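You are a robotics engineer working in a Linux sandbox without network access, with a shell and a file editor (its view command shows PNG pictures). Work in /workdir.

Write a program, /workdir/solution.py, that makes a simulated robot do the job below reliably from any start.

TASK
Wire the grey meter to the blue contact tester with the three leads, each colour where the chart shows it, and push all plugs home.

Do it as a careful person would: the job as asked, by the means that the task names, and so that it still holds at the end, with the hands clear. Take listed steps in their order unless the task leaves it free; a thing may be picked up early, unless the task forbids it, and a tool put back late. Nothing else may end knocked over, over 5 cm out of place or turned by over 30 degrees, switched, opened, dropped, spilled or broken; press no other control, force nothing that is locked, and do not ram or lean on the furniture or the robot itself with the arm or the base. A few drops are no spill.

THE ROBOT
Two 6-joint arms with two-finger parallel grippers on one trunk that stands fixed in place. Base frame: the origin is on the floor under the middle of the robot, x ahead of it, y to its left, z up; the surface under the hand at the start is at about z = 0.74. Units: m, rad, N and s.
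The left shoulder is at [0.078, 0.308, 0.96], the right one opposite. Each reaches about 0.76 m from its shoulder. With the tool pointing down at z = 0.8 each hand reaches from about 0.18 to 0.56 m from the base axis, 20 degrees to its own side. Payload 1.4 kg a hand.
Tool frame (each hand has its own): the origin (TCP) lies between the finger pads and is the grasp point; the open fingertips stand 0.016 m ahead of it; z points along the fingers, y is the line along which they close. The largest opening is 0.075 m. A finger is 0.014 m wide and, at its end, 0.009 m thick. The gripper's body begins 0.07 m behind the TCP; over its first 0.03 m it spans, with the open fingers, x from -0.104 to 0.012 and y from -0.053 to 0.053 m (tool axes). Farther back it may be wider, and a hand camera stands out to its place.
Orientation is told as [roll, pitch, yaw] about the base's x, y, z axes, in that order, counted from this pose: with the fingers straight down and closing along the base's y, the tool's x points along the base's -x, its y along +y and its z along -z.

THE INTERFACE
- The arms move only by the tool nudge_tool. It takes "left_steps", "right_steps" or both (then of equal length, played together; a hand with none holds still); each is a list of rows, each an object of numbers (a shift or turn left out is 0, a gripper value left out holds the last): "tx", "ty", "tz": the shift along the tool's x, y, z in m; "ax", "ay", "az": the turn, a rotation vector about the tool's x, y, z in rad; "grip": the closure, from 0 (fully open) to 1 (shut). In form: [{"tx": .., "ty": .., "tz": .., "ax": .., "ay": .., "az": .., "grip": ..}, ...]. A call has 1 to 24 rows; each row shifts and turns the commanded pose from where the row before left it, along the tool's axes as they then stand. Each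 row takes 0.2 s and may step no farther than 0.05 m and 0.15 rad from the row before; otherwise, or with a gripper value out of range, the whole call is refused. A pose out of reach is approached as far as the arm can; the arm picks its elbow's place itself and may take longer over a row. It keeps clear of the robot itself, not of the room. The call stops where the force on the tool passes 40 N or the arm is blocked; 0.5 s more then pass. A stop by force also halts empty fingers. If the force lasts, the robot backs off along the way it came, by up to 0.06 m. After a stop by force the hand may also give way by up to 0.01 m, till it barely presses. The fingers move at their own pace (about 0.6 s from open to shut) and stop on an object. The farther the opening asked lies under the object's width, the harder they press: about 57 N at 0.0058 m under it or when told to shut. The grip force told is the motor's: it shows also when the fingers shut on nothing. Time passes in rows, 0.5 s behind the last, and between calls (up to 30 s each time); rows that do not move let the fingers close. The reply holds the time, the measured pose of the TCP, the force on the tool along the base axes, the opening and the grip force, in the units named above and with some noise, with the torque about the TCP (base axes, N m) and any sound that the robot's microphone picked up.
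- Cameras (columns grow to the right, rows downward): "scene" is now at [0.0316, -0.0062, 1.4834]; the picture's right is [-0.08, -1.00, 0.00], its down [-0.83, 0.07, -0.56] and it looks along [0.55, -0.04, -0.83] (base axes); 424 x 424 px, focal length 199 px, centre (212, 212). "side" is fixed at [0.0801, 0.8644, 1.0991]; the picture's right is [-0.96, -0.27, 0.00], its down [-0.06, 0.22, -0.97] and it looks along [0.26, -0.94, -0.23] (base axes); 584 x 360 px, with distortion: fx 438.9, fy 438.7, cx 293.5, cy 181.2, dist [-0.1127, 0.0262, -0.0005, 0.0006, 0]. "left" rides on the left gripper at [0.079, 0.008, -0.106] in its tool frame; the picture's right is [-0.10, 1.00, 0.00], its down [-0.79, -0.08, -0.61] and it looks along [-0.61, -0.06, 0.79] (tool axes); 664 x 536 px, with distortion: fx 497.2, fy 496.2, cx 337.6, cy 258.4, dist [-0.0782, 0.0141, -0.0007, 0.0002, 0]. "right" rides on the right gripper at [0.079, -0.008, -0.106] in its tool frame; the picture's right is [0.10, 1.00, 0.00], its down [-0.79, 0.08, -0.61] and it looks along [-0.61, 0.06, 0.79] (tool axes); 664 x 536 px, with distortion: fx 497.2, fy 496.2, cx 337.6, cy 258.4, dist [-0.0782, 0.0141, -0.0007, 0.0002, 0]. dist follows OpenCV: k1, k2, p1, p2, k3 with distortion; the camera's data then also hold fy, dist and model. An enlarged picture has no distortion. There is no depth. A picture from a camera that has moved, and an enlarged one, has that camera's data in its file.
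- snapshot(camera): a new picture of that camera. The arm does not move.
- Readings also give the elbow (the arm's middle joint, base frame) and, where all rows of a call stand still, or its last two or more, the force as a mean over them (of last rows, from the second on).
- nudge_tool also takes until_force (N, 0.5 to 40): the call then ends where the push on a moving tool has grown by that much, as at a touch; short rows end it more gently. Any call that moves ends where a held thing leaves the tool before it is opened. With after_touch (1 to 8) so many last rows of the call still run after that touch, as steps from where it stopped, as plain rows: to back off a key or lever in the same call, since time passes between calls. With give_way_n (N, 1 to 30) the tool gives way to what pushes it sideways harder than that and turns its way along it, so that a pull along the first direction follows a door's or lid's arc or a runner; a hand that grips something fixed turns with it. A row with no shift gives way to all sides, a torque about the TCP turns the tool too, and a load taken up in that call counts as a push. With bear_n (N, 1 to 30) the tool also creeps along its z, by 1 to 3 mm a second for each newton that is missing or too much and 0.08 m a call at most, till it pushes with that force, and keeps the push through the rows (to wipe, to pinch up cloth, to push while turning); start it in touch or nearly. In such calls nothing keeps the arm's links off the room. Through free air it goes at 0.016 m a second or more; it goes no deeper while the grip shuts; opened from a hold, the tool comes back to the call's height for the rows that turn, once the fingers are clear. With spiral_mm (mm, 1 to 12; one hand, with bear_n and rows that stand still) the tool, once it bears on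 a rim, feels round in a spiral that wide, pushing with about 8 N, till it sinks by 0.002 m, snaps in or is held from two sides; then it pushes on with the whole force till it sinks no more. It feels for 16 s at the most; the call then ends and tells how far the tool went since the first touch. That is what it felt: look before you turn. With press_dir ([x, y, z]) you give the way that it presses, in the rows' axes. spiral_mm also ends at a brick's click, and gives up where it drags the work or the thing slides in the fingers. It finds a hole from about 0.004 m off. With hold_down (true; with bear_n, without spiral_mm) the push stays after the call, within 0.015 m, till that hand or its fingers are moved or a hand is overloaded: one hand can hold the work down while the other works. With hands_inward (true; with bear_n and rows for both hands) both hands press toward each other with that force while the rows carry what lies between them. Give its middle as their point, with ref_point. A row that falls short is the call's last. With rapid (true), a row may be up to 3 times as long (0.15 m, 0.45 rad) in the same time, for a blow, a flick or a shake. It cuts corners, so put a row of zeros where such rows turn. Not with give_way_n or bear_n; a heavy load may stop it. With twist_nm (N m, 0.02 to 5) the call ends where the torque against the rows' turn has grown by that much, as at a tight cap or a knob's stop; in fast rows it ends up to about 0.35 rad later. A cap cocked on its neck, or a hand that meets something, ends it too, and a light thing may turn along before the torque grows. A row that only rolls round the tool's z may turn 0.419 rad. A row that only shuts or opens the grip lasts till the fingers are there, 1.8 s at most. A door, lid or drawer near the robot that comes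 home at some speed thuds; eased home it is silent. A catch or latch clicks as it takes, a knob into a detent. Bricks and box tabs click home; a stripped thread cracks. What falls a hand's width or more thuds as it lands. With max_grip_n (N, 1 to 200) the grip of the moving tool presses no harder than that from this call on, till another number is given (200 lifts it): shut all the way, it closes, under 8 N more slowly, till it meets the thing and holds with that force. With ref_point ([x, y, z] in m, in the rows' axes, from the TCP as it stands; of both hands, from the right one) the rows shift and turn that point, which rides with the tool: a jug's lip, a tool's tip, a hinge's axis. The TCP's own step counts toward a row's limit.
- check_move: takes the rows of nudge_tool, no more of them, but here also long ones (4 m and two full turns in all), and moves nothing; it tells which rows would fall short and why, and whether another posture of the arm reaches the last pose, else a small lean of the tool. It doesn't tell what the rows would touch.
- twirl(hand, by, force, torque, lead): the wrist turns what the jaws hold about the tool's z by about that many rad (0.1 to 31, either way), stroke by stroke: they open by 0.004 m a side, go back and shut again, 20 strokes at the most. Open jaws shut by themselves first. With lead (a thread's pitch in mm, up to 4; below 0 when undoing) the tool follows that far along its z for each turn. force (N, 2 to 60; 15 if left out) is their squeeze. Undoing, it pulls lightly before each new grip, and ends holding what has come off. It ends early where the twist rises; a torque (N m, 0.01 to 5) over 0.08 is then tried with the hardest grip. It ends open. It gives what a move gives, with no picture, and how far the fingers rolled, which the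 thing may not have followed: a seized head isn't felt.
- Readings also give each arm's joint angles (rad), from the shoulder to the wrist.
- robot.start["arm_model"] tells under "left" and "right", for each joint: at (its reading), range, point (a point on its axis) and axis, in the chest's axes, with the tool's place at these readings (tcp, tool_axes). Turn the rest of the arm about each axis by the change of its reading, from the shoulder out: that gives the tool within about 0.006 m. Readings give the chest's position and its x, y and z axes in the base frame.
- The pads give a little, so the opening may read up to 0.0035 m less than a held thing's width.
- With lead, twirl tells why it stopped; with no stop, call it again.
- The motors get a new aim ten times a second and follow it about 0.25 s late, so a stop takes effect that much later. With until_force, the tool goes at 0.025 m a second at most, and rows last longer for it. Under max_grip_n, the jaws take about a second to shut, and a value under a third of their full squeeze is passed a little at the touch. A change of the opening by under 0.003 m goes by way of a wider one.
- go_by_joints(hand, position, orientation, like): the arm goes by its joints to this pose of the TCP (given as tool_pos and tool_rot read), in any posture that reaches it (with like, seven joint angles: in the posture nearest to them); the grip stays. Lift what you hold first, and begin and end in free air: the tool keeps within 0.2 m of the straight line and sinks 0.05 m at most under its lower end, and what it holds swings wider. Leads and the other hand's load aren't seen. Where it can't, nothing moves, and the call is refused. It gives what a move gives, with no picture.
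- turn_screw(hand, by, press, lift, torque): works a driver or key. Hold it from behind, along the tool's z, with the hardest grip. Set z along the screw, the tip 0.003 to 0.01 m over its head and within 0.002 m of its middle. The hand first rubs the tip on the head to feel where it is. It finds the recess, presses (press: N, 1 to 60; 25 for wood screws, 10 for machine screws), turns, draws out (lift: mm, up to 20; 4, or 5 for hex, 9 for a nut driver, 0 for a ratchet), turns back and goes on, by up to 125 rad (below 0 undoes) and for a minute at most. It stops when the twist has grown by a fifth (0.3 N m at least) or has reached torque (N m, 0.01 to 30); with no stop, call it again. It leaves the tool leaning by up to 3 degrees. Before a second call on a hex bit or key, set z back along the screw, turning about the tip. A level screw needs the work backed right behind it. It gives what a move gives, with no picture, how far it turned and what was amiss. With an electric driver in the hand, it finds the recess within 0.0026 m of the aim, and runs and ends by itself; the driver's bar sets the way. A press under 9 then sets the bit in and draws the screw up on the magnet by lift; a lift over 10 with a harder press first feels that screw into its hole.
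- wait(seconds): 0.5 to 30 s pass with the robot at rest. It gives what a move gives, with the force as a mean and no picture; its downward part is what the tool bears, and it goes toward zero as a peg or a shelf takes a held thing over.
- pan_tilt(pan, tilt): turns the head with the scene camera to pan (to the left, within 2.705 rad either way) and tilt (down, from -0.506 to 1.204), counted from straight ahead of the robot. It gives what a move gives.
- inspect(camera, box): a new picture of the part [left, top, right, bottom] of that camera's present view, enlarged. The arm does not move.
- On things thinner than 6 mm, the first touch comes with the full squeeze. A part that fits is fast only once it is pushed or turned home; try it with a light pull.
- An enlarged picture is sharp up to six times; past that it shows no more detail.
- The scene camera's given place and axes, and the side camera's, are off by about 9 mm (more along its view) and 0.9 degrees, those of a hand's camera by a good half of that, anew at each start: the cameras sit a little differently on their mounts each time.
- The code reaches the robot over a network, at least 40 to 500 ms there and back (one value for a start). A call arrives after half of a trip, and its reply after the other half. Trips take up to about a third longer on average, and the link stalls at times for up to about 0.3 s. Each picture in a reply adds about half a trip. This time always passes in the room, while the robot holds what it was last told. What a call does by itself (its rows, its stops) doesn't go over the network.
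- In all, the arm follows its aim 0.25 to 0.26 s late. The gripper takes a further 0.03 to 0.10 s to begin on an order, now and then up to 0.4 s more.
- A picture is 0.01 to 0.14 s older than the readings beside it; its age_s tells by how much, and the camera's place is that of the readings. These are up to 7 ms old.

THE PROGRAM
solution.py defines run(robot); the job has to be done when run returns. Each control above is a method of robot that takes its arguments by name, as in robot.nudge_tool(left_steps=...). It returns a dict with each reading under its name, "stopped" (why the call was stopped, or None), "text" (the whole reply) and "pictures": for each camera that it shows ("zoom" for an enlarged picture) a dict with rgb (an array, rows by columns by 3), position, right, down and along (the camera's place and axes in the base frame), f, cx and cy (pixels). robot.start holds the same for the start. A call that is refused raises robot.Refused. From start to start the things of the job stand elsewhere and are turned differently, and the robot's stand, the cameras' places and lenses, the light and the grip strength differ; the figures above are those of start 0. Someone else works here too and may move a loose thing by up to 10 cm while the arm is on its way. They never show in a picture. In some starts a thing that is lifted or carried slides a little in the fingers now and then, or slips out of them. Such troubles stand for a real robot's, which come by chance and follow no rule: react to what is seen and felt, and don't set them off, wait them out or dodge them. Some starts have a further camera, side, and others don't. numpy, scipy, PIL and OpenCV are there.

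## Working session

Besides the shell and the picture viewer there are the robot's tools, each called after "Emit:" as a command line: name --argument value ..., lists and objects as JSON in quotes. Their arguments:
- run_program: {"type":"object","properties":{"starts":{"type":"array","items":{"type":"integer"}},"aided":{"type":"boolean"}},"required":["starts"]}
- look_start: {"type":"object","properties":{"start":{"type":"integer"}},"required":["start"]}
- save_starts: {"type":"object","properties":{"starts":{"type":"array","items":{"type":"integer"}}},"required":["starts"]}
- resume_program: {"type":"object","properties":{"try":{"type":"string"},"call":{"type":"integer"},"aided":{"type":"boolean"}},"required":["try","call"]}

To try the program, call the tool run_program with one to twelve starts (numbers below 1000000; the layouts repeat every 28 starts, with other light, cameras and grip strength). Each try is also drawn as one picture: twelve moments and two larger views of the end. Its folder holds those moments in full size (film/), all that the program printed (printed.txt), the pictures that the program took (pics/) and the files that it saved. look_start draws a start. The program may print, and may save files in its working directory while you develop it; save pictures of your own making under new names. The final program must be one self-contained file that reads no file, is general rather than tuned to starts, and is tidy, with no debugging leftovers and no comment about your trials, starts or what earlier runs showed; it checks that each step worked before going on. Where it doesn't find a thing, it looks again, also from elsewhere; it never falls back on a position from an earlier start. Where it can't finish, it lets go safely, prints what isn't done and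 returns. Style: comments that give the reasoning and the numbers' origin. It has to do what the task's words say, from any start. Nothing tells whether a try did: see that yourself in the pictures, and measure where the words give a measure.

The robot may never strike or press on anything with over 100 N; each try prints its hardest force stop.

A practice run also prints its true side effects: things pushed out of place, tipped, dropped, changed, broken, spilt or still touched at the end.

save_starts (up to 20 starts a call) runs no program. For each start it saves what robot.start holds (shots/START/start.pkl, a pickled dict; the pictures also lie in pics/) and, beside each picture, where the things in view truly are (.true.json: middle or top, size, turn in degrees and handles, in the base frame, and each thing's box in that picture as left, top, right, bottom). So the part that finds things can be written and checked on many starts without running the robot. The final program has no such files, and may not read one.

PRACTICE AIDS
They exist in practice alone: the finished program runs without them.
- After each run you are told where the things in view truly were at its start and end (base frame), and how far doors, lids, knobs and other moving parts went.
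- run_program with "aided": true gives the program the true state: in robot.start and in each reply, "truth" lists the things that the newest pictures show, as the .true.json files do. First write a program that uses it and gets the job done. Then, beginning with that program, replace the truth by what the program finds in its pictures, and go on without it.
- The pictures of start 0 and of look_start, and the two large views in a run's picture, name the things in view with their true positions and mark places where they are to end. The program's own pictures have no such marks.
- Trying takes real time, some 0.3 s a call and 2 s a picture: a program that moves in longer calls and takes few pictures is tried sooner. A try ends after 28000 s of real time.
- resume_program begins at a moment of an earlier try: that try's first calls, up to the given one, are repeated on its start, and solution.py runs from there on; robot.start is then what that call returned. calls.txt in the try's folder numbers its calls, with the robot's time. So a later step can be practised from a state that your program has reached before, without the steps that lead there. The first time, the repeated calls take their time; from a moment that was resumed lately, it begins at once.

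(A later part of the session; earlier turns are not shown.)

```bash
cd /workdir && wc -l src/* && cat src/60_job.py
```

```text
    97 src/10_geometry.py
   107 src/20_view.py
   152 src/30_boxes.py
   299 src/40_plugs.py
   109 src/45_survey.py
   259 src/50_arm.py
   153 src/55_room.py
   710 src/60_job.py
  1886 total
# ---------------------------------------------------------------- grasps

Job = collections.namedtuple("Job", "colour box socket")
Loose = collections.namedtuple("Loose", "score colour frame ground")      # what looks like a plug, and where seen
# kind: "plug" if the plug can go into its socket as it is taken, "carry" if it must be laid somewhere else
# first, "drag" if only its lead can be taken, "push" if it stands in its socket. thing: the frame of the plug or
# of that piece of lead. grasp: the tool in that frame once the fingers are shut. skew: by how much the hand comes
# down turned from that.
Plan = collections.namedtuple("Plan", "cost kind hand thing grasp skew opening")

OPENING = 22 * MM                     # 4 mm to spare on each side of a plug, and clear of the next socket
ENTERED = 3 * MM - PIN                # with the body's front nearer the face than this, the pin is in its hole
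GRIP_DEPTH = FLAT - 1.5 * MM          # fingertips that touch the table show 1.5 mm over it
HOLDING = (10.5 * MM, 13.8 * MM)      # a plug held by its flats reads 12 mm


def tip_height(tool):
    return apply(tool, [TIP, TIP * [-1, 1, 1]])[:, 2].min()


def grasp_at(lean, back, depth=GRIP_DEPTH):
    """The tool in a plug's frame, so far behind the body's front, with its tips this deep under the axis."""
    return pose(leaning(lean), [-back, 0, -depth - tip_height(pose(leaning(lean)))])


def overhang(grasp, box):
    """How far the fingers stand out ahead of the plug's body, under the height of this box's top."""
    points = apply(grasp, FINGER)
    return points[points[:, 2] < BOX_TOP[box] + 1.6 * MM, 0].max()


def plugging_grasps(box, clear=2.7 * MM, bite=7.5 * MM):
    """(drawback, grasp) for plugging in, with the fingers this clear of the face when the plug is home, as far
    as the pads' bite on its body allows. The fingers are wide, so the hand has to lean; by more than 45 degrees,
    the camera would lie on the table. Where the plate is in the camera's way, a hand at 16 to 18 degrees passes
    over both the plate and the low tester, but sets the pin in only part of the way."""
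    for drawback, lean in [(0, 45)] if box == "meter" else [(0, 40), (0.15, 45), (0.3, 35), (1.5, 17), (2, 16)]:
        grasp = grasp_at(lean * DEG, 0)
        pads = apply(grasp, TIP * [-1, 1, 1])[0]
        yield drawback, shift(-min(overhang(grasp, box) + clear, BODY - bite + pads)) @ grasp


def carrying_grasps(back, depth):
    """Grasps from either end that only serve to move a plug, with the pads this far behind its front."""
    for lean, way in itertools.product(np.array([15, 0, 30, 45, -8]) * DEG, (0, np.pi)):
        yield level([-back, 0, 0], way) @ grasp_at(lean, TIP[2] * np.sin(lean), depth)


def skewed(grasp, skew):
    """The grasp turned about the place where the pads meet the plug. Shutting turns the plug to them."""
    pads = apply(grasp, [0, 0, 10 * MM]) * [1, 1, 0]
    return level(pads, skew) @ shift(*-pads) @ grasp


AHEAD = pose(leaning(0))              # turns a tool's frame so that its x points ahead


def cost_of(option):
    return option[0]


def above(frame, *heights):
    return [shift(z=height * MM) @ frame for height in heights]


def around(plug, margin):
    return apply(plug, cuboid((REAR - TAIL - margin, margin), (-FLAT - margin, FLAT + margin), (-FLAT, FLAT)))


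# ---------------------------------------------------------------- the job

class Wiring:
    ROUNDS = 36                       # six plugs, and plenty to spare for moving them and trying again

    def __init__(self, robot):
        self.robot = robot
        hands = [Hand(robot, side) for side in ("left", "right")]
        self.room = Room(hands)
        # The head starts facing the work. An arm that stands behind it neither reaches the work nor hides it,
        # and may have a wall close by: it stays where it is.
        self.hands = [hand for hand in hands
                      if abs(bearing_of(hand.chain.points[0]) - robot.start["head pan, tilt"][0]) < 100 * DEG]
        self.jobs = []
        self.begun = []                   # the jobs whose plug stands in its socket but has not snapped home
        self.head_error = np.zeros(3)     # where the head sees the boxes, less where the hands do
        self.ground = None                # the table as the head saw it last
        self.loose = []                   # what looks like a plug on the table
        self.searched = []                # points of the table at which a hand has looked in vain
        self.setbacks = []                # (frame, kind, cost): what has not worked at a plug that lay there
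        self.taken_at = None              # where the hand stood when it shut on the plug that it holds

    def open_jobs(self):
        return [job for job in self.jobs if job not in self.room.seated and job not in self.begun]

    # ------------------------------------------------------------ getting to know the room

    def park(self, but=None, style=0):
        """Raise the hands out of the head's view, with their cameras turned inward. They swing inward only,
        since a wall may stand close beside the robot. The other styles hide other parts of the view."""
        swing, radius, height, lean, roll = ((15, 0.25, 1.45, 95, 90), (0, 0.31, 1.38, 75, 90), (10, 0.31, 1.3, 75, 45))[style]
        for hand in self.hands:
            inward = -np.sign(hand.chain.points[0][1])
            goal = level([*hand.chain.points[0][:2], height], inward * swing * DEG) \
                @ pose(leaning(lean * DEG) @ turn([0, 0, inward * roll * DEG]), [radius, 0, 0])
            if hand is but or np.abs(hand.pose - goal).max() < 0.1:
                continue
            if self.room.wall is None:
                ends = hand.chain.solve([hand.read, goal])[0]
                hand.move(*[hand.chain.forward(angles)[0] for angles in np.linspace(*ends, 13)[1:]], step=45 * MM)
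            else:
                self.room.travel(hand, goal)

    def find_boxes(self):
        """The boxes, the wall and the chart, as the head sees them. True once all are known."""
        room = self.room
        whole = View(self.robot.snapshot(camera="scene")["pictures"]["scene"])
        # Both the tester and the chart's panel are blue; thrown onto the table the tester is the nearer.
        patches = [whole.on_plane(patch[0], UP * SOCKET_Z, UP) for patch in blue_patches(whole.rgb)]
        if not patches:
            return False
        near = min(patches, key=np.linalg.norm)
        view = enlarged(self.robot, apply(level(near, bearing_of(near)),
                                          cuboid((-0.25, 0.1), (-0.3, 0.4), (-0.045, 0))))
        room.boxes = boxes_in(view, near)
        if len(room.boxes) < 2:
            return False
        meter, tester = room.boxes["meter"], room.boxes["tester"]
        middle = level([*(meter + tester)[:2, 3] / 2, TABLE], heading_of(meter + tester))
        patch, _ = view.flatten(grid(middle, 0, np.arange(-0.14, -0.03, 0.005), 1, np.arange(-0.2, 0.2, 0.005)))
        wall = wall_in(view, middle, np.median(patch, axis=(0, 1)))
        room.wall = middle @ shift(y=-0.7) if wall is None else wall
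        room.middle = level(middle[:3, 3], heading_of(room.wall))
        room.front = front_in(view, room.middle)
        if not self.jobs:
            frame = room.middle @ shift(0.2)                  # the chart hangs just behind the boxes
            chart = chart_in(enlarged(self.robot, apply(frame, cuboid((0, 0), (-0.35, 0.35), (0.15, 0.45)))), frame)
            self.jobs = [Job(colour, box, socket) for colour, sockets in (chart or {}).items()
                         for box, socket in zip(("meter", "tester"), sockets)]
        return bool(self.jobs)

    def study_face(self, hand, name):
        """Look at a bare face from close by. This levels the hand and keeps the face's pattern."""
        room, box = self.room, self.room.boxes[name]
        stations = room.easiest(hand, [
            box @ level([0, side, 0], swing * DEG) @ pose(leaning(lean * DEG), [-back, 0, height])
            for lean, back, height in ((35, 0.11, 0.11), (25, 0.11, 0.14), (15, 0.06, 0.11))
            for swing in (0, 15, -15, 30, -30) for side in (0, 0.04, -0.04)], 20 * MM)
        if not stations:
            return None
        for station in stations[:3]:
            room.travel(hand, station)
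            if not hand.mount_known:
                hand.find_mount(hand.look())
            view = hand.look(apply(box, cuboid((0, 0), (-0.14, 0.14), (-0.06, 0.05))))
            for _, frame, pixels in socket_rows(view, box[:3, 3], 0.17):
                frame = fit_rings(view, frame, pixels) if face_name(view, frame) == name else None
                if frame is not None:
                    room.faces.setdefault(name, Face(view, frame))
                    return hand.level_on(frame, heading_of(box))
        raise Trouble(f"the {hand.side} hand does not see the {name}'s sockets")

    def get_ready(self):
        """Find the boxes, read the chart, and level each hand on the box on its side. Where only one arm
        reaches the boxes, it studies both."""
        room = self.room
        for hand in self.hands:
            hand.find_mount(View(self.robot.start["pictures"][hand.side]))
        pan, tilt = self.robot.start["head pan, tilt"]
        for style, aside in ((0, 0), (1, 0.15), (2, -0.15), (0, 0.6), (0, -0.6), (1, 0)):
            try:
                self.park(style=style)
                if aside or room.boxes:
                    self.robot.pan_tilt(pan=pan + aside, tilt=tilt)
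                for hand in self.hands:
                    if not hand.mount_known:
                        hand.find_mount(hand.look())
                if not self.find_boxes():
                    continue
                errors = {}
                for name, hands in (("meter", self.hands), ("tester", self.hands[::-1])):
                    for hand in hands:
                        seen = self.study_face(hand, name)
                        if seen is not None:
                            errors[name], room.boxes[name] = (room.boxes[name] - seen)[:3, 3], seen
                            self.park()
                            break
                # The head's error is much the same for both boxes, unless one was moved meanwhile.
                if len(errors) == 2 and np.linalg.norm(errors["meter"] - errors["tester"]) < 35 * MM:
                    self.head_error = (errors["meter"] + errors["tester"]) / 2
                    room.wall, room.middle = (shift(*-self.head_error) @ frame for frame in (room.wall, room.middle))
                    return True
            except Trouble as trouble:
                print(f"Looking again: {trouble}.")
        return False

    def survey(self):
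        """Check that the boxes are still in place, see which sockets hold their plugs, and find the loose ones."""
        room = self.room
        self.park()
        view = enlarged(self.robot, apply(room.middle, cuboid((-0.28, 0.14), (-0.47, 0.47), (0, 0))))
        view.frame = shift(*-self.head_error) @ view.frame
        faces = {name: room.faces[name].search(view, frame) for name, frame in room.boxes.items()}
        for name, seen in faces.items():
            if seen is not None:
                place = view.on_plane(view.pixels(seen[:3, 3]), UP * SOCKET_Z, UP)
                if np.linalg.norm(place - room.boxes[name][:3, 3]) > 20 * MM:
                    trace("MOVED", name, eul(room.boxes[name]), eul(level(place, heading_of(seen))))
                    room.boxes[name] = level(place, heading_of(seen))
        self.ground = Ground(view, (room.middle @ shift(-0.05))[:3, 3], 0.5, room, self.hands)
        self.begun = []
        for job in [job for job in self.jobs if faces[job.box] is not None]:
            # A plug in its socket shows with 0.85 or more, an empty socket with 0.2 at most.
            share = plug_shows(view, faces[job.box] @ shift(y=SOCKET_Y[job.socket]), job.colour, self.ground.table)
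            trace("seated", tuple(job), share)
            if job in room.seated and share < 0.3:
                print(f"The {job.colour} plug is no longer in the {job.box}.")
                room.seated.remove(job)
            elif job not in room.seated and share > 0.7:
                self.begun.append(job)
        self.loose = []
        self.note_plugs(self.ground)
        trace("loose", [(colour, round(score, 2), *eul(f)[[0, 1, 5]].round().tolist()) for score, colour, f, _ in self.loose])

    def note_plugs(self, ground):
        """Add what a picture shows of the colours that are still wanted, except where a hand saw nothing."""
        for colour in sorted({job.colour for job in self.open_jobs()}):
            for score, plug in ground.plugs(colour):
                if score > 0.6 and self.setback(plug, "absent", 10 * MM) < 2 and not any(
                        other.colour == colour and distance(plug, other.frame) < 35 * MM for other in self.loose):
                    self.loose.append(Loose(float(score), colour, plug, ground))

    def missing(self):
        """The colours of which fewer plugs are plain to see than are still wanted."""
        return list(collections.Counter(job.colour for job in self.open_jobs())
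                    - collections.Counter(plug.colour for plug in self.loose if plug.score > 0.68))

    def setback(self, plug, kind, within=30 * MM):
        return sum(cost for frame, other, cost in self.setbacks if other == kind and distance(plug, frame) < within)

    # ------------------------------------------------------------ planning

    def able(self):
        return [hand for hand in self.hands if hand.levelled]

    def plugging_strain(self, hand, job, grasp):
        socket, deepest = self.room.socket(job), max(overhang(grasp, job.box) + 2.7 * MM, 0)
        return self.room.strain(hand, [socket @ shift(-back, 0, up) @ grasp for back, up in
                                       ((deepest, 0), (30 * MM, 0), (35 * MM, 40 * MM))], OPENING, 1.5 * MM)

    def picking(self, kind, hand, thing, grasp, cost):
        """The best plan to take a lying thing into this grasp."""
        best = Plan(np.inf, kind, hand, thing, grasp, 0.0, OPENING)
        for skew in np.array([0, 10, -10, 20, -20, 30, -30, 40, -40]) * DEG:
            least = cost + abs(skew) / (12 * DEG)
            if least < best.cost:
                opening = OPENING + 20 * MM * abs(np.sin(skew))       # a skewed plug takes more room
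                strain = self.room.strain(hand, above(thing @ skewed(grasp, skew), 0, 25, 50), opening)
                best = min(best, best._replace(cost=least + strain, skew=skew, opening=opening), key=cost_of)
        return best

    def plan(self, job, plug, ground, hands, kinds):
< truncated lines 272-440 >
...the hand lean more than the camera allows.
            target = spot @ pose(turn([0, max(lean - 45 * DEG, 0), 0])) @ inverse(hand.held)
            lowest = min(tip_height(target), apply(target @ hand.held, BODY_CORNERS)[:, 2].min())
            cost = 20 * self.ground.litter(spot, (-50, 15), (-25, 25)) + abs(heading) / 60 + 4 * distance(spot, hand.pose)
            places.append((cost, spot, above(shift(z=TABLE + 0.5 * MM - lowest) @ target, 35, 0), hand))
        target = self.best_place(job, places)
        if target is None:
            raise Trouble("there is no free place for the plug")
        self.set_down(hand, target)

    def set_down(self, hand, target):
        self.room.travel(hand, *above(target, 35))
        hand.lower(target)
        self.release(hand)

    def release(self, hand):
        hand.grip(OPENING + 4 * MM)
        hand.held = None
        hand.move(*above(hand.pose, 35))

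    def drag(self, job, plug, plan):
        """Draw a plug that the fingers cannot get at over the table by its lead, gently held."""
        hand, piece = plan.hand, plan.thing
        hand.grip(plan.opening)
        self.look_down(hand, piece[:3, 3], heading_of(piece @ skewed(plan.grasp, plan.skew) @ AHEAD))
        ground = Ground(hand.look(around(piece @ shift(BODY / 2), 35 * MM)), piece[:3, 3], 60 * MM,
                        self.room, [hand])
        piece = ground.lead_at(job.colour, [piece @ level([0, side * MM, 0], bend * DEG) @ shift(7 * MM)
                                            for side in range(-18, 19) for bend in range(-30, 31, 10)])
        if piece is None:
            raise Trouble(f"the hand's camera does not show the {job.colour} lead")
        target, places = piece @ shift(-7 * MM) @ skewed(plan.grasp, plan.skew), []
        per_metre = -15 if self.ground.hides(plug[:3, 3]) else 5      # a plug out of sight may lie far behind
        for length, bend in itertools.product(np.arange(0.04, 0.17, 0.02), np.arange(-75, 76, 15) * DEG):
            # The plug trails the hand, so it ends on the line from the hand to where it lies now.
            way = -length * turn(UP * bend) @ piece[:3, 0]
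            end = piece[:3, 3] + way
            ahead = unit((plug[:3, 3] - end) * [1, 1, 0])
            spot = level(end + ahead * distance(plug, piece) + UP * (FLAT - CABLE), bearing_of(ahead))
            if self.room.on_table(end) and self.room.gaps(np.linspace(plug[:3, 3], spot[:3, 3], 9)).min() > 0:
                places.append((per_metre * length + abs(bend) + 10 * self.ground.litter(spot, (-40, -10), (-22, 22)), spot,
                               [shift(*way * share + UP * 5 * MM) @ target for share in (0.3, 0.6, 1)], hand))
        goal = self.best_place(job, places)
        if goal is None or self.room.strain(hand, [target], plan.opening, 0) == np.inf:
            raise Trouble(f"there is no room to draw the {job.colour} lead")
        self.room.travel(hand, *above(target, 25))
        high = hand.lower(target, 0.3 * MM)
        hand.grip(2 * MM)
        trace("drag", high * 1000, hand.opening * 1000, eul(target), eul(goal))
        if not 2.3 * MM < hand.opening < 5.5 * MM:
            raise Trouble(f"the fingers did not get the {job.colour} lead alone")
        hand.move(*above(hand.pose, 5), shift(z=high) @ goal, step=10 * MM, limit=SNAG)
        self.release(hand)

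    # ------------------------------------------------------------ plugging in

    def see_socket(self, hand, job, reach):
        """Bring the box's frame and the hand's levelling up to date from the face."""
        box, face = self.room.boxes[job.box], self.room.faces[job.box]
        view = hand.look()
        seen = face.track(view, box, reach)
        if seen is None:
            seen = face.search(view, box)
            seen = None if seen is None else face.track(view, seen, 12 * MM)
        if seen is None:
            raise Trouble(f"the {job.box}'s face is not in sight")
        trace("face", eul(inverse(box) @ seen))
        moved = distance(seen, box) > 25 * MM
        self.room.boxes[job.box] = hand.level_on(seen, heading_of(seen if moved else box))
        return moved

    def come_before(self, hand, job, grasp):
        """Bring the hand before and above the socket, and look at the face; again if the box was moved."""
        for reach in (20 * MM, 10 * MM):
            self.room.travel(hand, self.room.socket(job) @ shift(-35 * MM, 0, 40 * MM) @ grasp)
            if not self.see_socket(hand, job, reach):
                break

    def line_up(self, hand, job):
        """The frame along whose x the held plug goes in. It is the socket's, unless the plug has tipped in the
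        fingers so that the hand would have no room: the pin has some degrees of play in its hole."""
        options = []
        for pitch in range(-4, 5):
            socket = self.room.socket(job) @ pose(turn([0, pitch * DEG, 0]))
            poses = [socket @ shift(-back * MM) @ inverse(hand.held) for back in (28, 11)]
            room, gap, height = (margin.min() for margin in self.room.margins(hand, poses, hand.opening))
            if room > 0.03 and gap > 0 and height > 10 * MM:
                options.append((abs(pitch) / 2 + max(4 - gap / MM, 0), socket))
        if not options:
            raise Trouble(f"the {job.colour} plug cannot go in as it is held")
        trace("line", eul(inverse(self.room.socket(job)) @ min(options, key=cost_of)[1])[4], min(options, key=cost_of)[0])
        return min(options, key=cost_of)[1]

    def push(self, hand, job, socket):
        """Push the plug along this frame's x, harder where it does not go on, until it snaps home or the fingers
        are at the face. It slides with 5 to 10 N and snaps at about 14 N; at 31 N the box would slide. Returns
        where the body's front stands before the face (0 is home)."""
        grasp, force = inverse(hand.held), 2
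        # Under load the readings run some 2 mm ahead of the fingers.
        deepest = min(2 * MM - overhang(inverse(self.room.socket(job)) @ socket @ grasp, job.box), 4 * MM)
        lead = (hand.aim - hand.read)[:3, 3]
        depth = (inverse(socket) @ hand.pose @ hand.held)[0, 3]
        while not hand.snapped and depth < deepest:
            against, *aside = -hand.force @ socket[:3, :3]
            if max(force + 4, against) > (22 if depth > ENTERED else 14) or np.hypot(*aside) > 16:
                break
            goal = socket @ shift(depth + MM)
            hand.press(goal @ grasp, goal[:3, 3], socket[:3, 0] * force, lead)
            place = (inverse(socket) @ hand.pose @ hand.held)[:3, 3]
            trace("push", force, place * 1000, socket[:3, :3].T @ hand.force, "snap" * hand.snapped)
            if place[0] < ENTERED:                            # not yet in the hole: keep the pin before it
                lead = lead - 0.5 * socket[:3, 1:3] @ place[1:]
            force += 1.5 * (place[0] - depth < 0.8 * MM)
            depth = place[0]
        goal = socket @ shift(depth)
        hand.press(goal @ grasp, goal[:3, 3], np.zeros(3), lead)
        trace("relax", (inverse(socket) @ hand.pose @ hand.held)[:3, 3] * 1000, socket[:3, :3].T @ hand.force)
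        return depth

    def draw_out(self, hand, job):
        """Straight back, in case the pin is in its hole."""
        hand.move(shift(*-25 * MM * self.room.socket(job)[:3, 0]) @ hand.pose, step=5 * MM)

    def plug_in(self, hand, job):
        def station(socket, back):
            return socket @ shift(-back * MM) @ inverse(hand.held)
        self.come_before(hand, job, inverse(hand.held))
        self.check_held(hand, job.colour)
        hand.move(station(self.line_up(hand, job), 28), limit=SNAG)
        self.see_socket(hand, job, 10 * MM)
        hand.snapped = False
        try:
            # The hole takes a pin from about 1.5 mm off. The camera looks along the plug from above, so it
            # tells left from right well and the height less well: if the pin stands on the rim, try that.
            for up in (0, 0, -1.5, 1.5, -3, 3):
                hand.settle(station(self.line_up(hand, job), 21), MM)
                self.check_held(hand, job.colour)
                self.see_socket(hand, job, 6 * MM)
                socket = shift(z=up * MM) @ self.line_up(hand, job)
                hand.settle(station(socket, 17), 0.5 * MM)
                depth = self.push(hand, job, socket)
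                if hand.snapped or (depth > ENTERED and self.stays_in(hand, job)):
                    break
            else:
                raise Trouble(f"the {job.colour} plug does not go into its socket")
        except Trouble:
            if not hand.snapped:
                self.draw_out(hand, job)
                raise
        self.push_home(hand, job, (inverse(self.room.socket(job)) @ hand.pose @ hand.held)[0, 3])

    def stays_in(self, hand, job):
        """Whether the pictures show the pin so far in its hole that the fingers may let go. A pin that stands
        on the rim lets the hand go on too, by tipping the plug."""
        self.check_held(hand, job.colour)
        self.see_socket(hand, job, 6 * MM)
        plug = inverse(self.room.socket(job)) @ hand.pose @ hand.held
        trace("stays", eul(plug))
        return plug[0, 3] > 5 * MM - PIN and np.hypot(*plug[1:3, 3]) < 2.5 * MM and abs(plug[2, 0]) < 6 * DEG

    def push_home(self, hand, job, depth):
        """Until the plug, which stands in its socket at this depth, has snapped home: take it farther back
        and push again. Then let go and rise."""
        try:
            for _ in range(3):
                if hand.snapped:
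                    break
                hand.grip(OPENING)
                hand.held = None
                self.see_socket(hand, job, 6 * MM)
                plan = self.pushing(job, [hand])
                plug = plan.thing @ shift(min(depth, -2 * MM))
                hand.settle(plug @ plan.grasp, 0.7 * MM)
                hand.grip(0)
                trace("regrip", hand.opening * 1000, eul(plan.grasp), depth * 1000, plan.cost)
                if hand.opening < 2 * CABLE:
                    raise Trouble(f"the fingers missed the {job.colour} plug in its socket")
                hand.held = hand.taken = inverse(hand.pose) @ plug
                depth = self.push(hand, job, plan.thing)
            if not hand.snapped:
                raise Trouble(f"the {job.colour} plug does not snap home")
        except Trouble:
            if not hand.snapped:
                self.draw_out(hand, job)
                raise
        hand.grip(OPENING)
        hand.held = None
        self.room.seated.add(job)
        print(f"The {job.colour} plug has snapped into the {job.box}'s socket {job.socket + 1}.")
        hand.move(shift(*-12 * MM * self.room.socket(job)[:3, 0] + 45 * MM * UP) @ hand.pose, step=10 * MM)

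    def take_up_again(self, job, plan):
        """Go back to a plug that stands in its socket, between 2 and 10 mm short of home, and push it home."""
        hand, depth = plan.hand, -6 * MM
        hand.grip(OPENING)
        self.come_before(hand, job, plan.grasp)
        for height in (25 * MM, 0):
            hand.move(self.room.socket(job) @ shift(depth, 0, height) @ plan.grasp, limit=SNAG)
            self.see_socket(hand, job, 10 * MM)
        hand.snapped, self.taken_at = False, None
        self.push_home(hand, job, depth)

    # ------------------------------------------------------------ the whole

    def let_go(self, hand, job, caught):
        """After a trouble: lay down what the hand still holds, and free the fingers. What is caught goes back
        to where it came from."""
        ways = [lambda: self.lay_down(hand, job)]
        if self.taken_at is not None:
            ways.append(lambda: self.set_down(hand, self.taken_at))
        for way in ways[::-1] if caught else ways:
            if hand.held is not None and hand.opening > 2 * CABLE:
                try:
                    way()
                except Trouble as trouble:
                    print(f"Laying the plug down did not work: {trouble}.")
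        if hand.opening < HOLDING[1] or hand.held is not None:
            self.release(hand)

    def attempt(self, job, plug, plan):
        """Carry out a plan. What did not work at this plug costs more the next time, so that other ways are
        tried in turn."""
        trace("JOB", tuple(job), plan.hand.side, eul(plug), plan.kind, plan.cost)
        self.park(but=plan.hand)
        try:
            if plan.kind == "drag":
                self.drag(job, plug, plan)
            elif plan.kind == "push":
                self.take_up_again(job, plan)
            elif self.pick(job, plug, plan).kind == "carry":
                self.lay_down(plan.hand, job)
            else:
                self.plug_in(plan.hand, job)
        except Trouble as trouble:
            print(f"Trying again: {trouble}.")
            caught = isinstance(trouble, Caught) and plan.hand.opening > HOLDING[0]
            self.setbacks += [(plug, "plug", 8), (plug, "carry", 4)] if caught else []
            self.let_go(plan.hand, job, caught)
        if job not in self.room.seated:
            self.setbacks.append((plug, plan.kind, 3))

    def next_step(self):
        """(job, plug, plan) to go on with; None if nothing more can be done."""
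        for job in self.begun:
            plan = self.pushing(job, self.able())
            if plan.cost + self.setback(plan.thing, "push") < 12:     # three or four tries
                return job, plan.thing, plan
        if not self.open_jobs():
            return None
        # A hidden plug comes first, before other leads are laid over it.
        choice = (self.missing() and self.search(False)) or self.choose(self.loose)
        # What no hand gets at is drawn out by its lead, from where that runs out of the head's sight.
        choice = choice or self.choose(
            (Loose(0.75, colour, end, self.ground) for colour in {job.colour for job in self.open_jobs()}
             for end in self.ground.lost_ends(colour)
             if self.setback(end, "drag") < 9 and all(distance(end, self.room.socket(job)) > 0.1 for job in self.jobs)),
            ("drag",))
        if not choice:
            self.searched = []
        return choice or self.search(True)

    def work(self):
        if not self.get_ready():
            print("Not done: the boxes or the chart were not found, so nothing is wired.")
            return
        for _ in range(self.ROUNDS):
            try:
                self.survey()
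                choice = self.next_step()
                if choice is None:
                    break
                self.attempt(*choice)
            except Trouble as trouble:
                print(f"Looking again: {trouble}.")
        for job in self.jobs:
            if job not in self.room.seated:
                print(f"Not done: the {job.colour} plug is not home in the {job.box}'s socket {job.socket + 1}.")


def run(robot):
    Wiring(robot).work()
```

```bash
cd /workdir && sed -n 268,445p src/60_job.py
```

```text
            cost = drawback + across + self.setback(plug, "plug") + self.plugging_strain(hand, job, grasp)
            if cost < min(plans, key=cost_of).cost:
                plans.append(self.picking("plug", hand, plug, grasp, cost))
        cost = 5.5 + across + self.setback(plug, "carry")
        if "carry" in kinds and cost < min(plans, key=cost_of).cost:
            plans += [self.picking("carry", hand, plug, grasp, cost)
                      for hand in hands for grasp in carrying_grasps(BODY / 2, GRIP_DEPTH)]
        for i, piece in enumerate(ground.lead(job.colour, plug) if "drag" in kinds else []):
            cost = 8 + self.setback(plug, "drag") + 0.1 * i + 12 * ground.litter_beside(piece, 0)
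            if i >= 2 and cost < min(plans, key=cost_of).cost:
                plans += [self.picking("drag", hand, piece, grasp, cost)
                          for hand in hands for grasp in carrying_grasps(0, CABLE - 0.3 * MM)]
        best = min(plans, key=cost_of)
        return best if best.cost < np.inf else None

    def pushing(self, job, hands):
        """The best plan to push home a plug that stands in its socket: from so far back that the fingers stay
        5 mm clear of the face, by its tail if need be."""
        socket = self.room.socket(job)
        return min((Plan(drawback + self.plugging_strain(hand, job, grasp), "push", hand, socket, grasp, 0.0, OPENING)
                    for hand in hands for drawback, grasp in plugging_grasps(job.box, 5 * MM, -TAIL)), key=cost_of)

    def choose(self, plugs, kinds=("plug", "carry", "drag")):
        """(job, plug, plan) to go on with: a plug that is plain to see, easy to take and clear of other
        leads, and of these one near the middle, where the leads of seated plugs will come to hang. Each
        end of a lead goes to the nearer box, so that no lead is looped."""
        options = []
        for score, colour, plug, ground in plugs:
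            job = min((job for job in self.open_jobs() if job.colour == colour),
                      key=lambda job: distance(plug, self.room.boxes[job.box]))
            plan = self.plan(job, plug, ground, self.able(), kinds)
            if plan is not None:
                aside = abs((inverse(self.room.middle) @ plug)[1, 3])
                options.append((8 * max(0.75 - score, 0) + 0.1 * plan.cost + 3 * ground.litter_beside(plug, -25)
                                + 4 * aside + 2 * self.setback(plug, "absent", 10 * MM), job, plug, plan))
        return min(options, key=cost_of)[1:] if options else None

    def best_place(self, job, places):
        """Of these (cost, plug's frame, poses that the hand must take for it, hand), the last pose for the
        place from which the plug is best taken up again. None if the hand reaches none."""
        best = (np.inf, None)
        for cost, spot, poses, hand in sorted(places, key=cost_of):
            if cost < best[0] and self.room.gaps(apply(spot, PLUG)).min() > 20 * MM:
                cost += self.room.strain(hand, poses, OPENING)
                if cost < best[0]:
                    plan = self.plan(job, spot, self.ground, self.able(), ("plug",))
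                    cost += 9 if plan is None else plan.cost
                    cost += 3 * (not self.room.in_sight(self.ground.eye, apply(spot, [REAR, 0, 0])))
                    best = min(best, (cost, poses[-1]), key=cost_of)
        return best[1]

    # ------------------------------------------------------------ picking and laying down

    def look_down(self, hand, point, heading):
        stations = self.room.lookouts(hand, point, heading)
        if not stations:
            raise Trouble(f"the {hand.side} hand cannot look there")
        self.room.travel(hand, stations[0])

    def see_plug(self, hand, colour, plug, reach, swing):
        """The pose of the lying plug that the hand's camera shows within reach (m) and swing (degrees) of this
        one, and the ground round it."""
        view, middle = hand.look(around(plug, reach)), plug @ shift(-BODY / 2)
        ground = Ground(view, middle[:3, 3], reach + 70 * MM, self.room, [hand])
        match, fits = colour_match(view.rgb, ground.table, colour), [(0.0, None)]
        headings = heading_of(plug) + np.arange(-swing, swing + 1, 10) * DEG
        for _, frame in ground.plugs(colour, headings, [middle[:3, 3]]) + [(0, plug)]:
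            if distance(frame @ shift(-BODY / 2), middle) < 1.5 * reach and max(fits, key=cost_of)[0] < 0.75:
                fits.append(fit_plug(view, match, frame, [0.15, 0.1, 0.3, 0.03, 0.03, 0.012],
                                     np.array([4, 2.5, 1.2, 0.7, 0.5, 0.4]) * MM)[::-1])
                trace("see", colour, eul(fits[-1][1]), fits[-1][0])
        outline, frame = max(fits, key=cost_of)
        if outline < 0.42:
            raise Trouble(f"the hand's camera does not show the {colour} plug")
        return level(frame[:3, 3], heading_of(frame)), ground

    def search(self, everywhere):
        """Look with the hands for the plugs that the head misses: where the plate or a box hides the table from
        it, or else everywhere. Returns what to go on with, if anything."""
        room, wanted = self.room, self.missing()
        points = grid(shift(z=FLAT) @ room.middle, 0, np.arange(-0.24, 0.13, 0.04), 1, np.arange(-0.5, 0.5, 0.04))
        points = points[room.on_table(points) & (room.gaps(points + 0.07 * UP) > 8 * MM)]
        points = sorted(points, key=lambda point: (not self.ground.hides(point), np.linalg.norm(point)))
        for point in points if everywhere else filter(self.ground.hides, points):
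            hand = min(self.able(), key=lambda hand: np.linalg.norm(hand.chain.points[0] - point))
            bearing = bearing_of(point - hand.chain.points[0])
            if any(np.linalg.norm(point - other) < 70 * MM for other in self.searched) \
                    or not room.lookouts(hand, point, bearing):
                continue
            self.searched.append(point)
            self.park(but=hand)
            self.look_down(hand, point, bearing)
            known = len(self.loose)
            self.note_plugs(Ground(hand.look(), point, 0.16, room, [hand]))
            trace("search", point, [(colour, round(score, 2), *eul(f)[[0, 1, 5]].round().tolist()) for score, colour, f, _ in self.loose[known:]])
            choice = self.choose(plug for plug in self.loose[known:] if everywhere or plug.colour in wanted)
            if choice:
                self.searched.pop()
                return choice
        return None

    def pick(self, job, plug, plan):
        """Take up the plug, after two closer looks. Returns the plan that was carried out."""
        hand, spot = plan.hand, plug
        hand.grip(plan.opening)
        self.look_down(hand, apply(plug, [-BODY / 2, 0, 0]), heading_of(plug @ skewed(plan.grasp, plan.skew) @ AHEAD))
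        try:
            plug, ground = self.see_plug(hand, job.colour, plug, 45 * MM, 180)
        except Trouble:
            self.setbacks += [(spot, "absent", 1), (spot, "plug", 5), (spot, "carry", 5)]
            raise
        for _ in range(2):
            plan = self.plan(job, plug, ground, [hand], ("plug", "carry"))
            if plan is None:
                break
            hand.grip(plan.opening)
            self.room.travel(hand, *above(plug @ skewed(plan.grasp, plan.skew), 30))
            plug, _ = self.see_plug(hand, job.colour, plug, 18 * MM, 20)
            trace("plan", plan.kind, plan.cost, plan.skew / DEG, eul(plan.grasp))
            if self.room.strain(hand, [plug @ skewed(plan.grasp, plan.skew)], plan.opening, 0) < np.inf:
                self.take(job, plug, plan)
                return plan
        self.setbacks += [(spot, "plug", 8), (spot, "carry", 8)]
        raise Trouble(f"the fingers have no room at the {job.colour} plug")

    def take(self, job, plug, plan):
        hand = plan.hand
        high = hand.lower(plug @ skewed(plan.grasp, plan.skew))
        hand.grip(0)
        trace("grip", high * 1000, hand.opening * 1000, hand.force)
        if not HOLDING[0] < hand.opening < HOLDING[1]:
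            raise Trouble(f"the fingers did not get the {job.colour} plug by its flats")
        hand.held = hand.taken = inverse(plan.grasp)
        self.taken_at = hand.pose
        hand.move(*above(hand.pose, 45), limit=SNAG)
        if plan.kind == "plug":
            self.check_held(hand, job.colour)

    def check_held(self, hand, colour):
        """Measure how the plug sits in the fingers; it may have slid or slipped out."""
        view = hand.look(around(hand.pose @ hand.held, 8 * MM))
        if hand.opening < HOLDING[0]:
            raise Trouble(f"the {colour} plug slipped out of the fingers")
        plug, fit = held_plug(view, hand.pose @ hand.held)
        if covered(view, plug, colour) > 0.15:
            trace("covered", covered(view, plug, colour))
            raise Caught(f"another lead lies between the fingers with the {colour} plug")
        # The picture tells the distance from the camera only to 2.5 mm. Unless the plug has slid, it sits at
        # the pads as it was taken: to 2.5 mm lengthwise, and to 1 mm in height, since the table was felt.
        pads = apply(inverse(hand.taken), [0, 0, 10 * MM]) * [1, 0, 0]
        slides = np.linspace(-6, 6, 49)[:, None] * MM * unit(apply(plug, [REAR, 0, 0]) - view.frame[:3, 3])
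        off = (apply(inverse(hand.pose @ hand.taken), apply(plug, pads) + slides) - pads) / [2.5 * MM, 2.5 * MM, MM]
        costs = ((slides / (2.5 * MM)) ** 2).sum(1) + 4 * np.log1p((off ** 2).sum(1) / 4)
        hand.held = inverse(hand.pose) @ shift(*slides[costs.argmin()]) @ plug
        trace("held", eul(inverse(hand.held))[[0, 1, 2, 4]], "slide", (costs.argmin() - 24) / 4, fit, covered(view, plug, colour))

    def lay_down(self, hand, job):
        """Lay the held plug on a bare part of the table, from where it can be plugged in."""
        room, places = self.room, []
        lean = np.arctan2(hand.held[2, 0], abs(hand.held[0, 0]))
        for x, y, heading in itertools.product((-0.05, -0.08, -0.11), np.arange(-0.3, 0.31, 0.03), range(-60, 61, 20)):
            spot = room.middle @ level([x, y, FLAT], heading * DEG)
            # A plug that has slid in the fingers must not make the hand lean more than the camera allows.
            target = spot @ pose(turn([0, max(lean - 45 * DEG, 0), 0])) @ inverse(hand.held)
            lowest = min(tip_height(target), apply(target @ hand.held, BODY_CORNERS)[:, 2].min())
            cost = 20 * self.ground.litter(spot, (-50, 15), (-25, 25)) + abs(heading) / 60 + 4 * distance(spot, hand.pose)
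            places.append((cost, spot, above(shift(z=TABLE + 0.5 * MM - lowest) @ target, 35, 0), hand))
        target = self.best_place(job, places)
        if target is None:
            raise Trouble("there is no free place for the plug")
        self.set_down(hand, target)

    def set_down(self, hand, target):
        self.room.travel(hand, *above(target, 35))
        hand.lower(target)
        self.release(hand)

    def release(self, hand):
```

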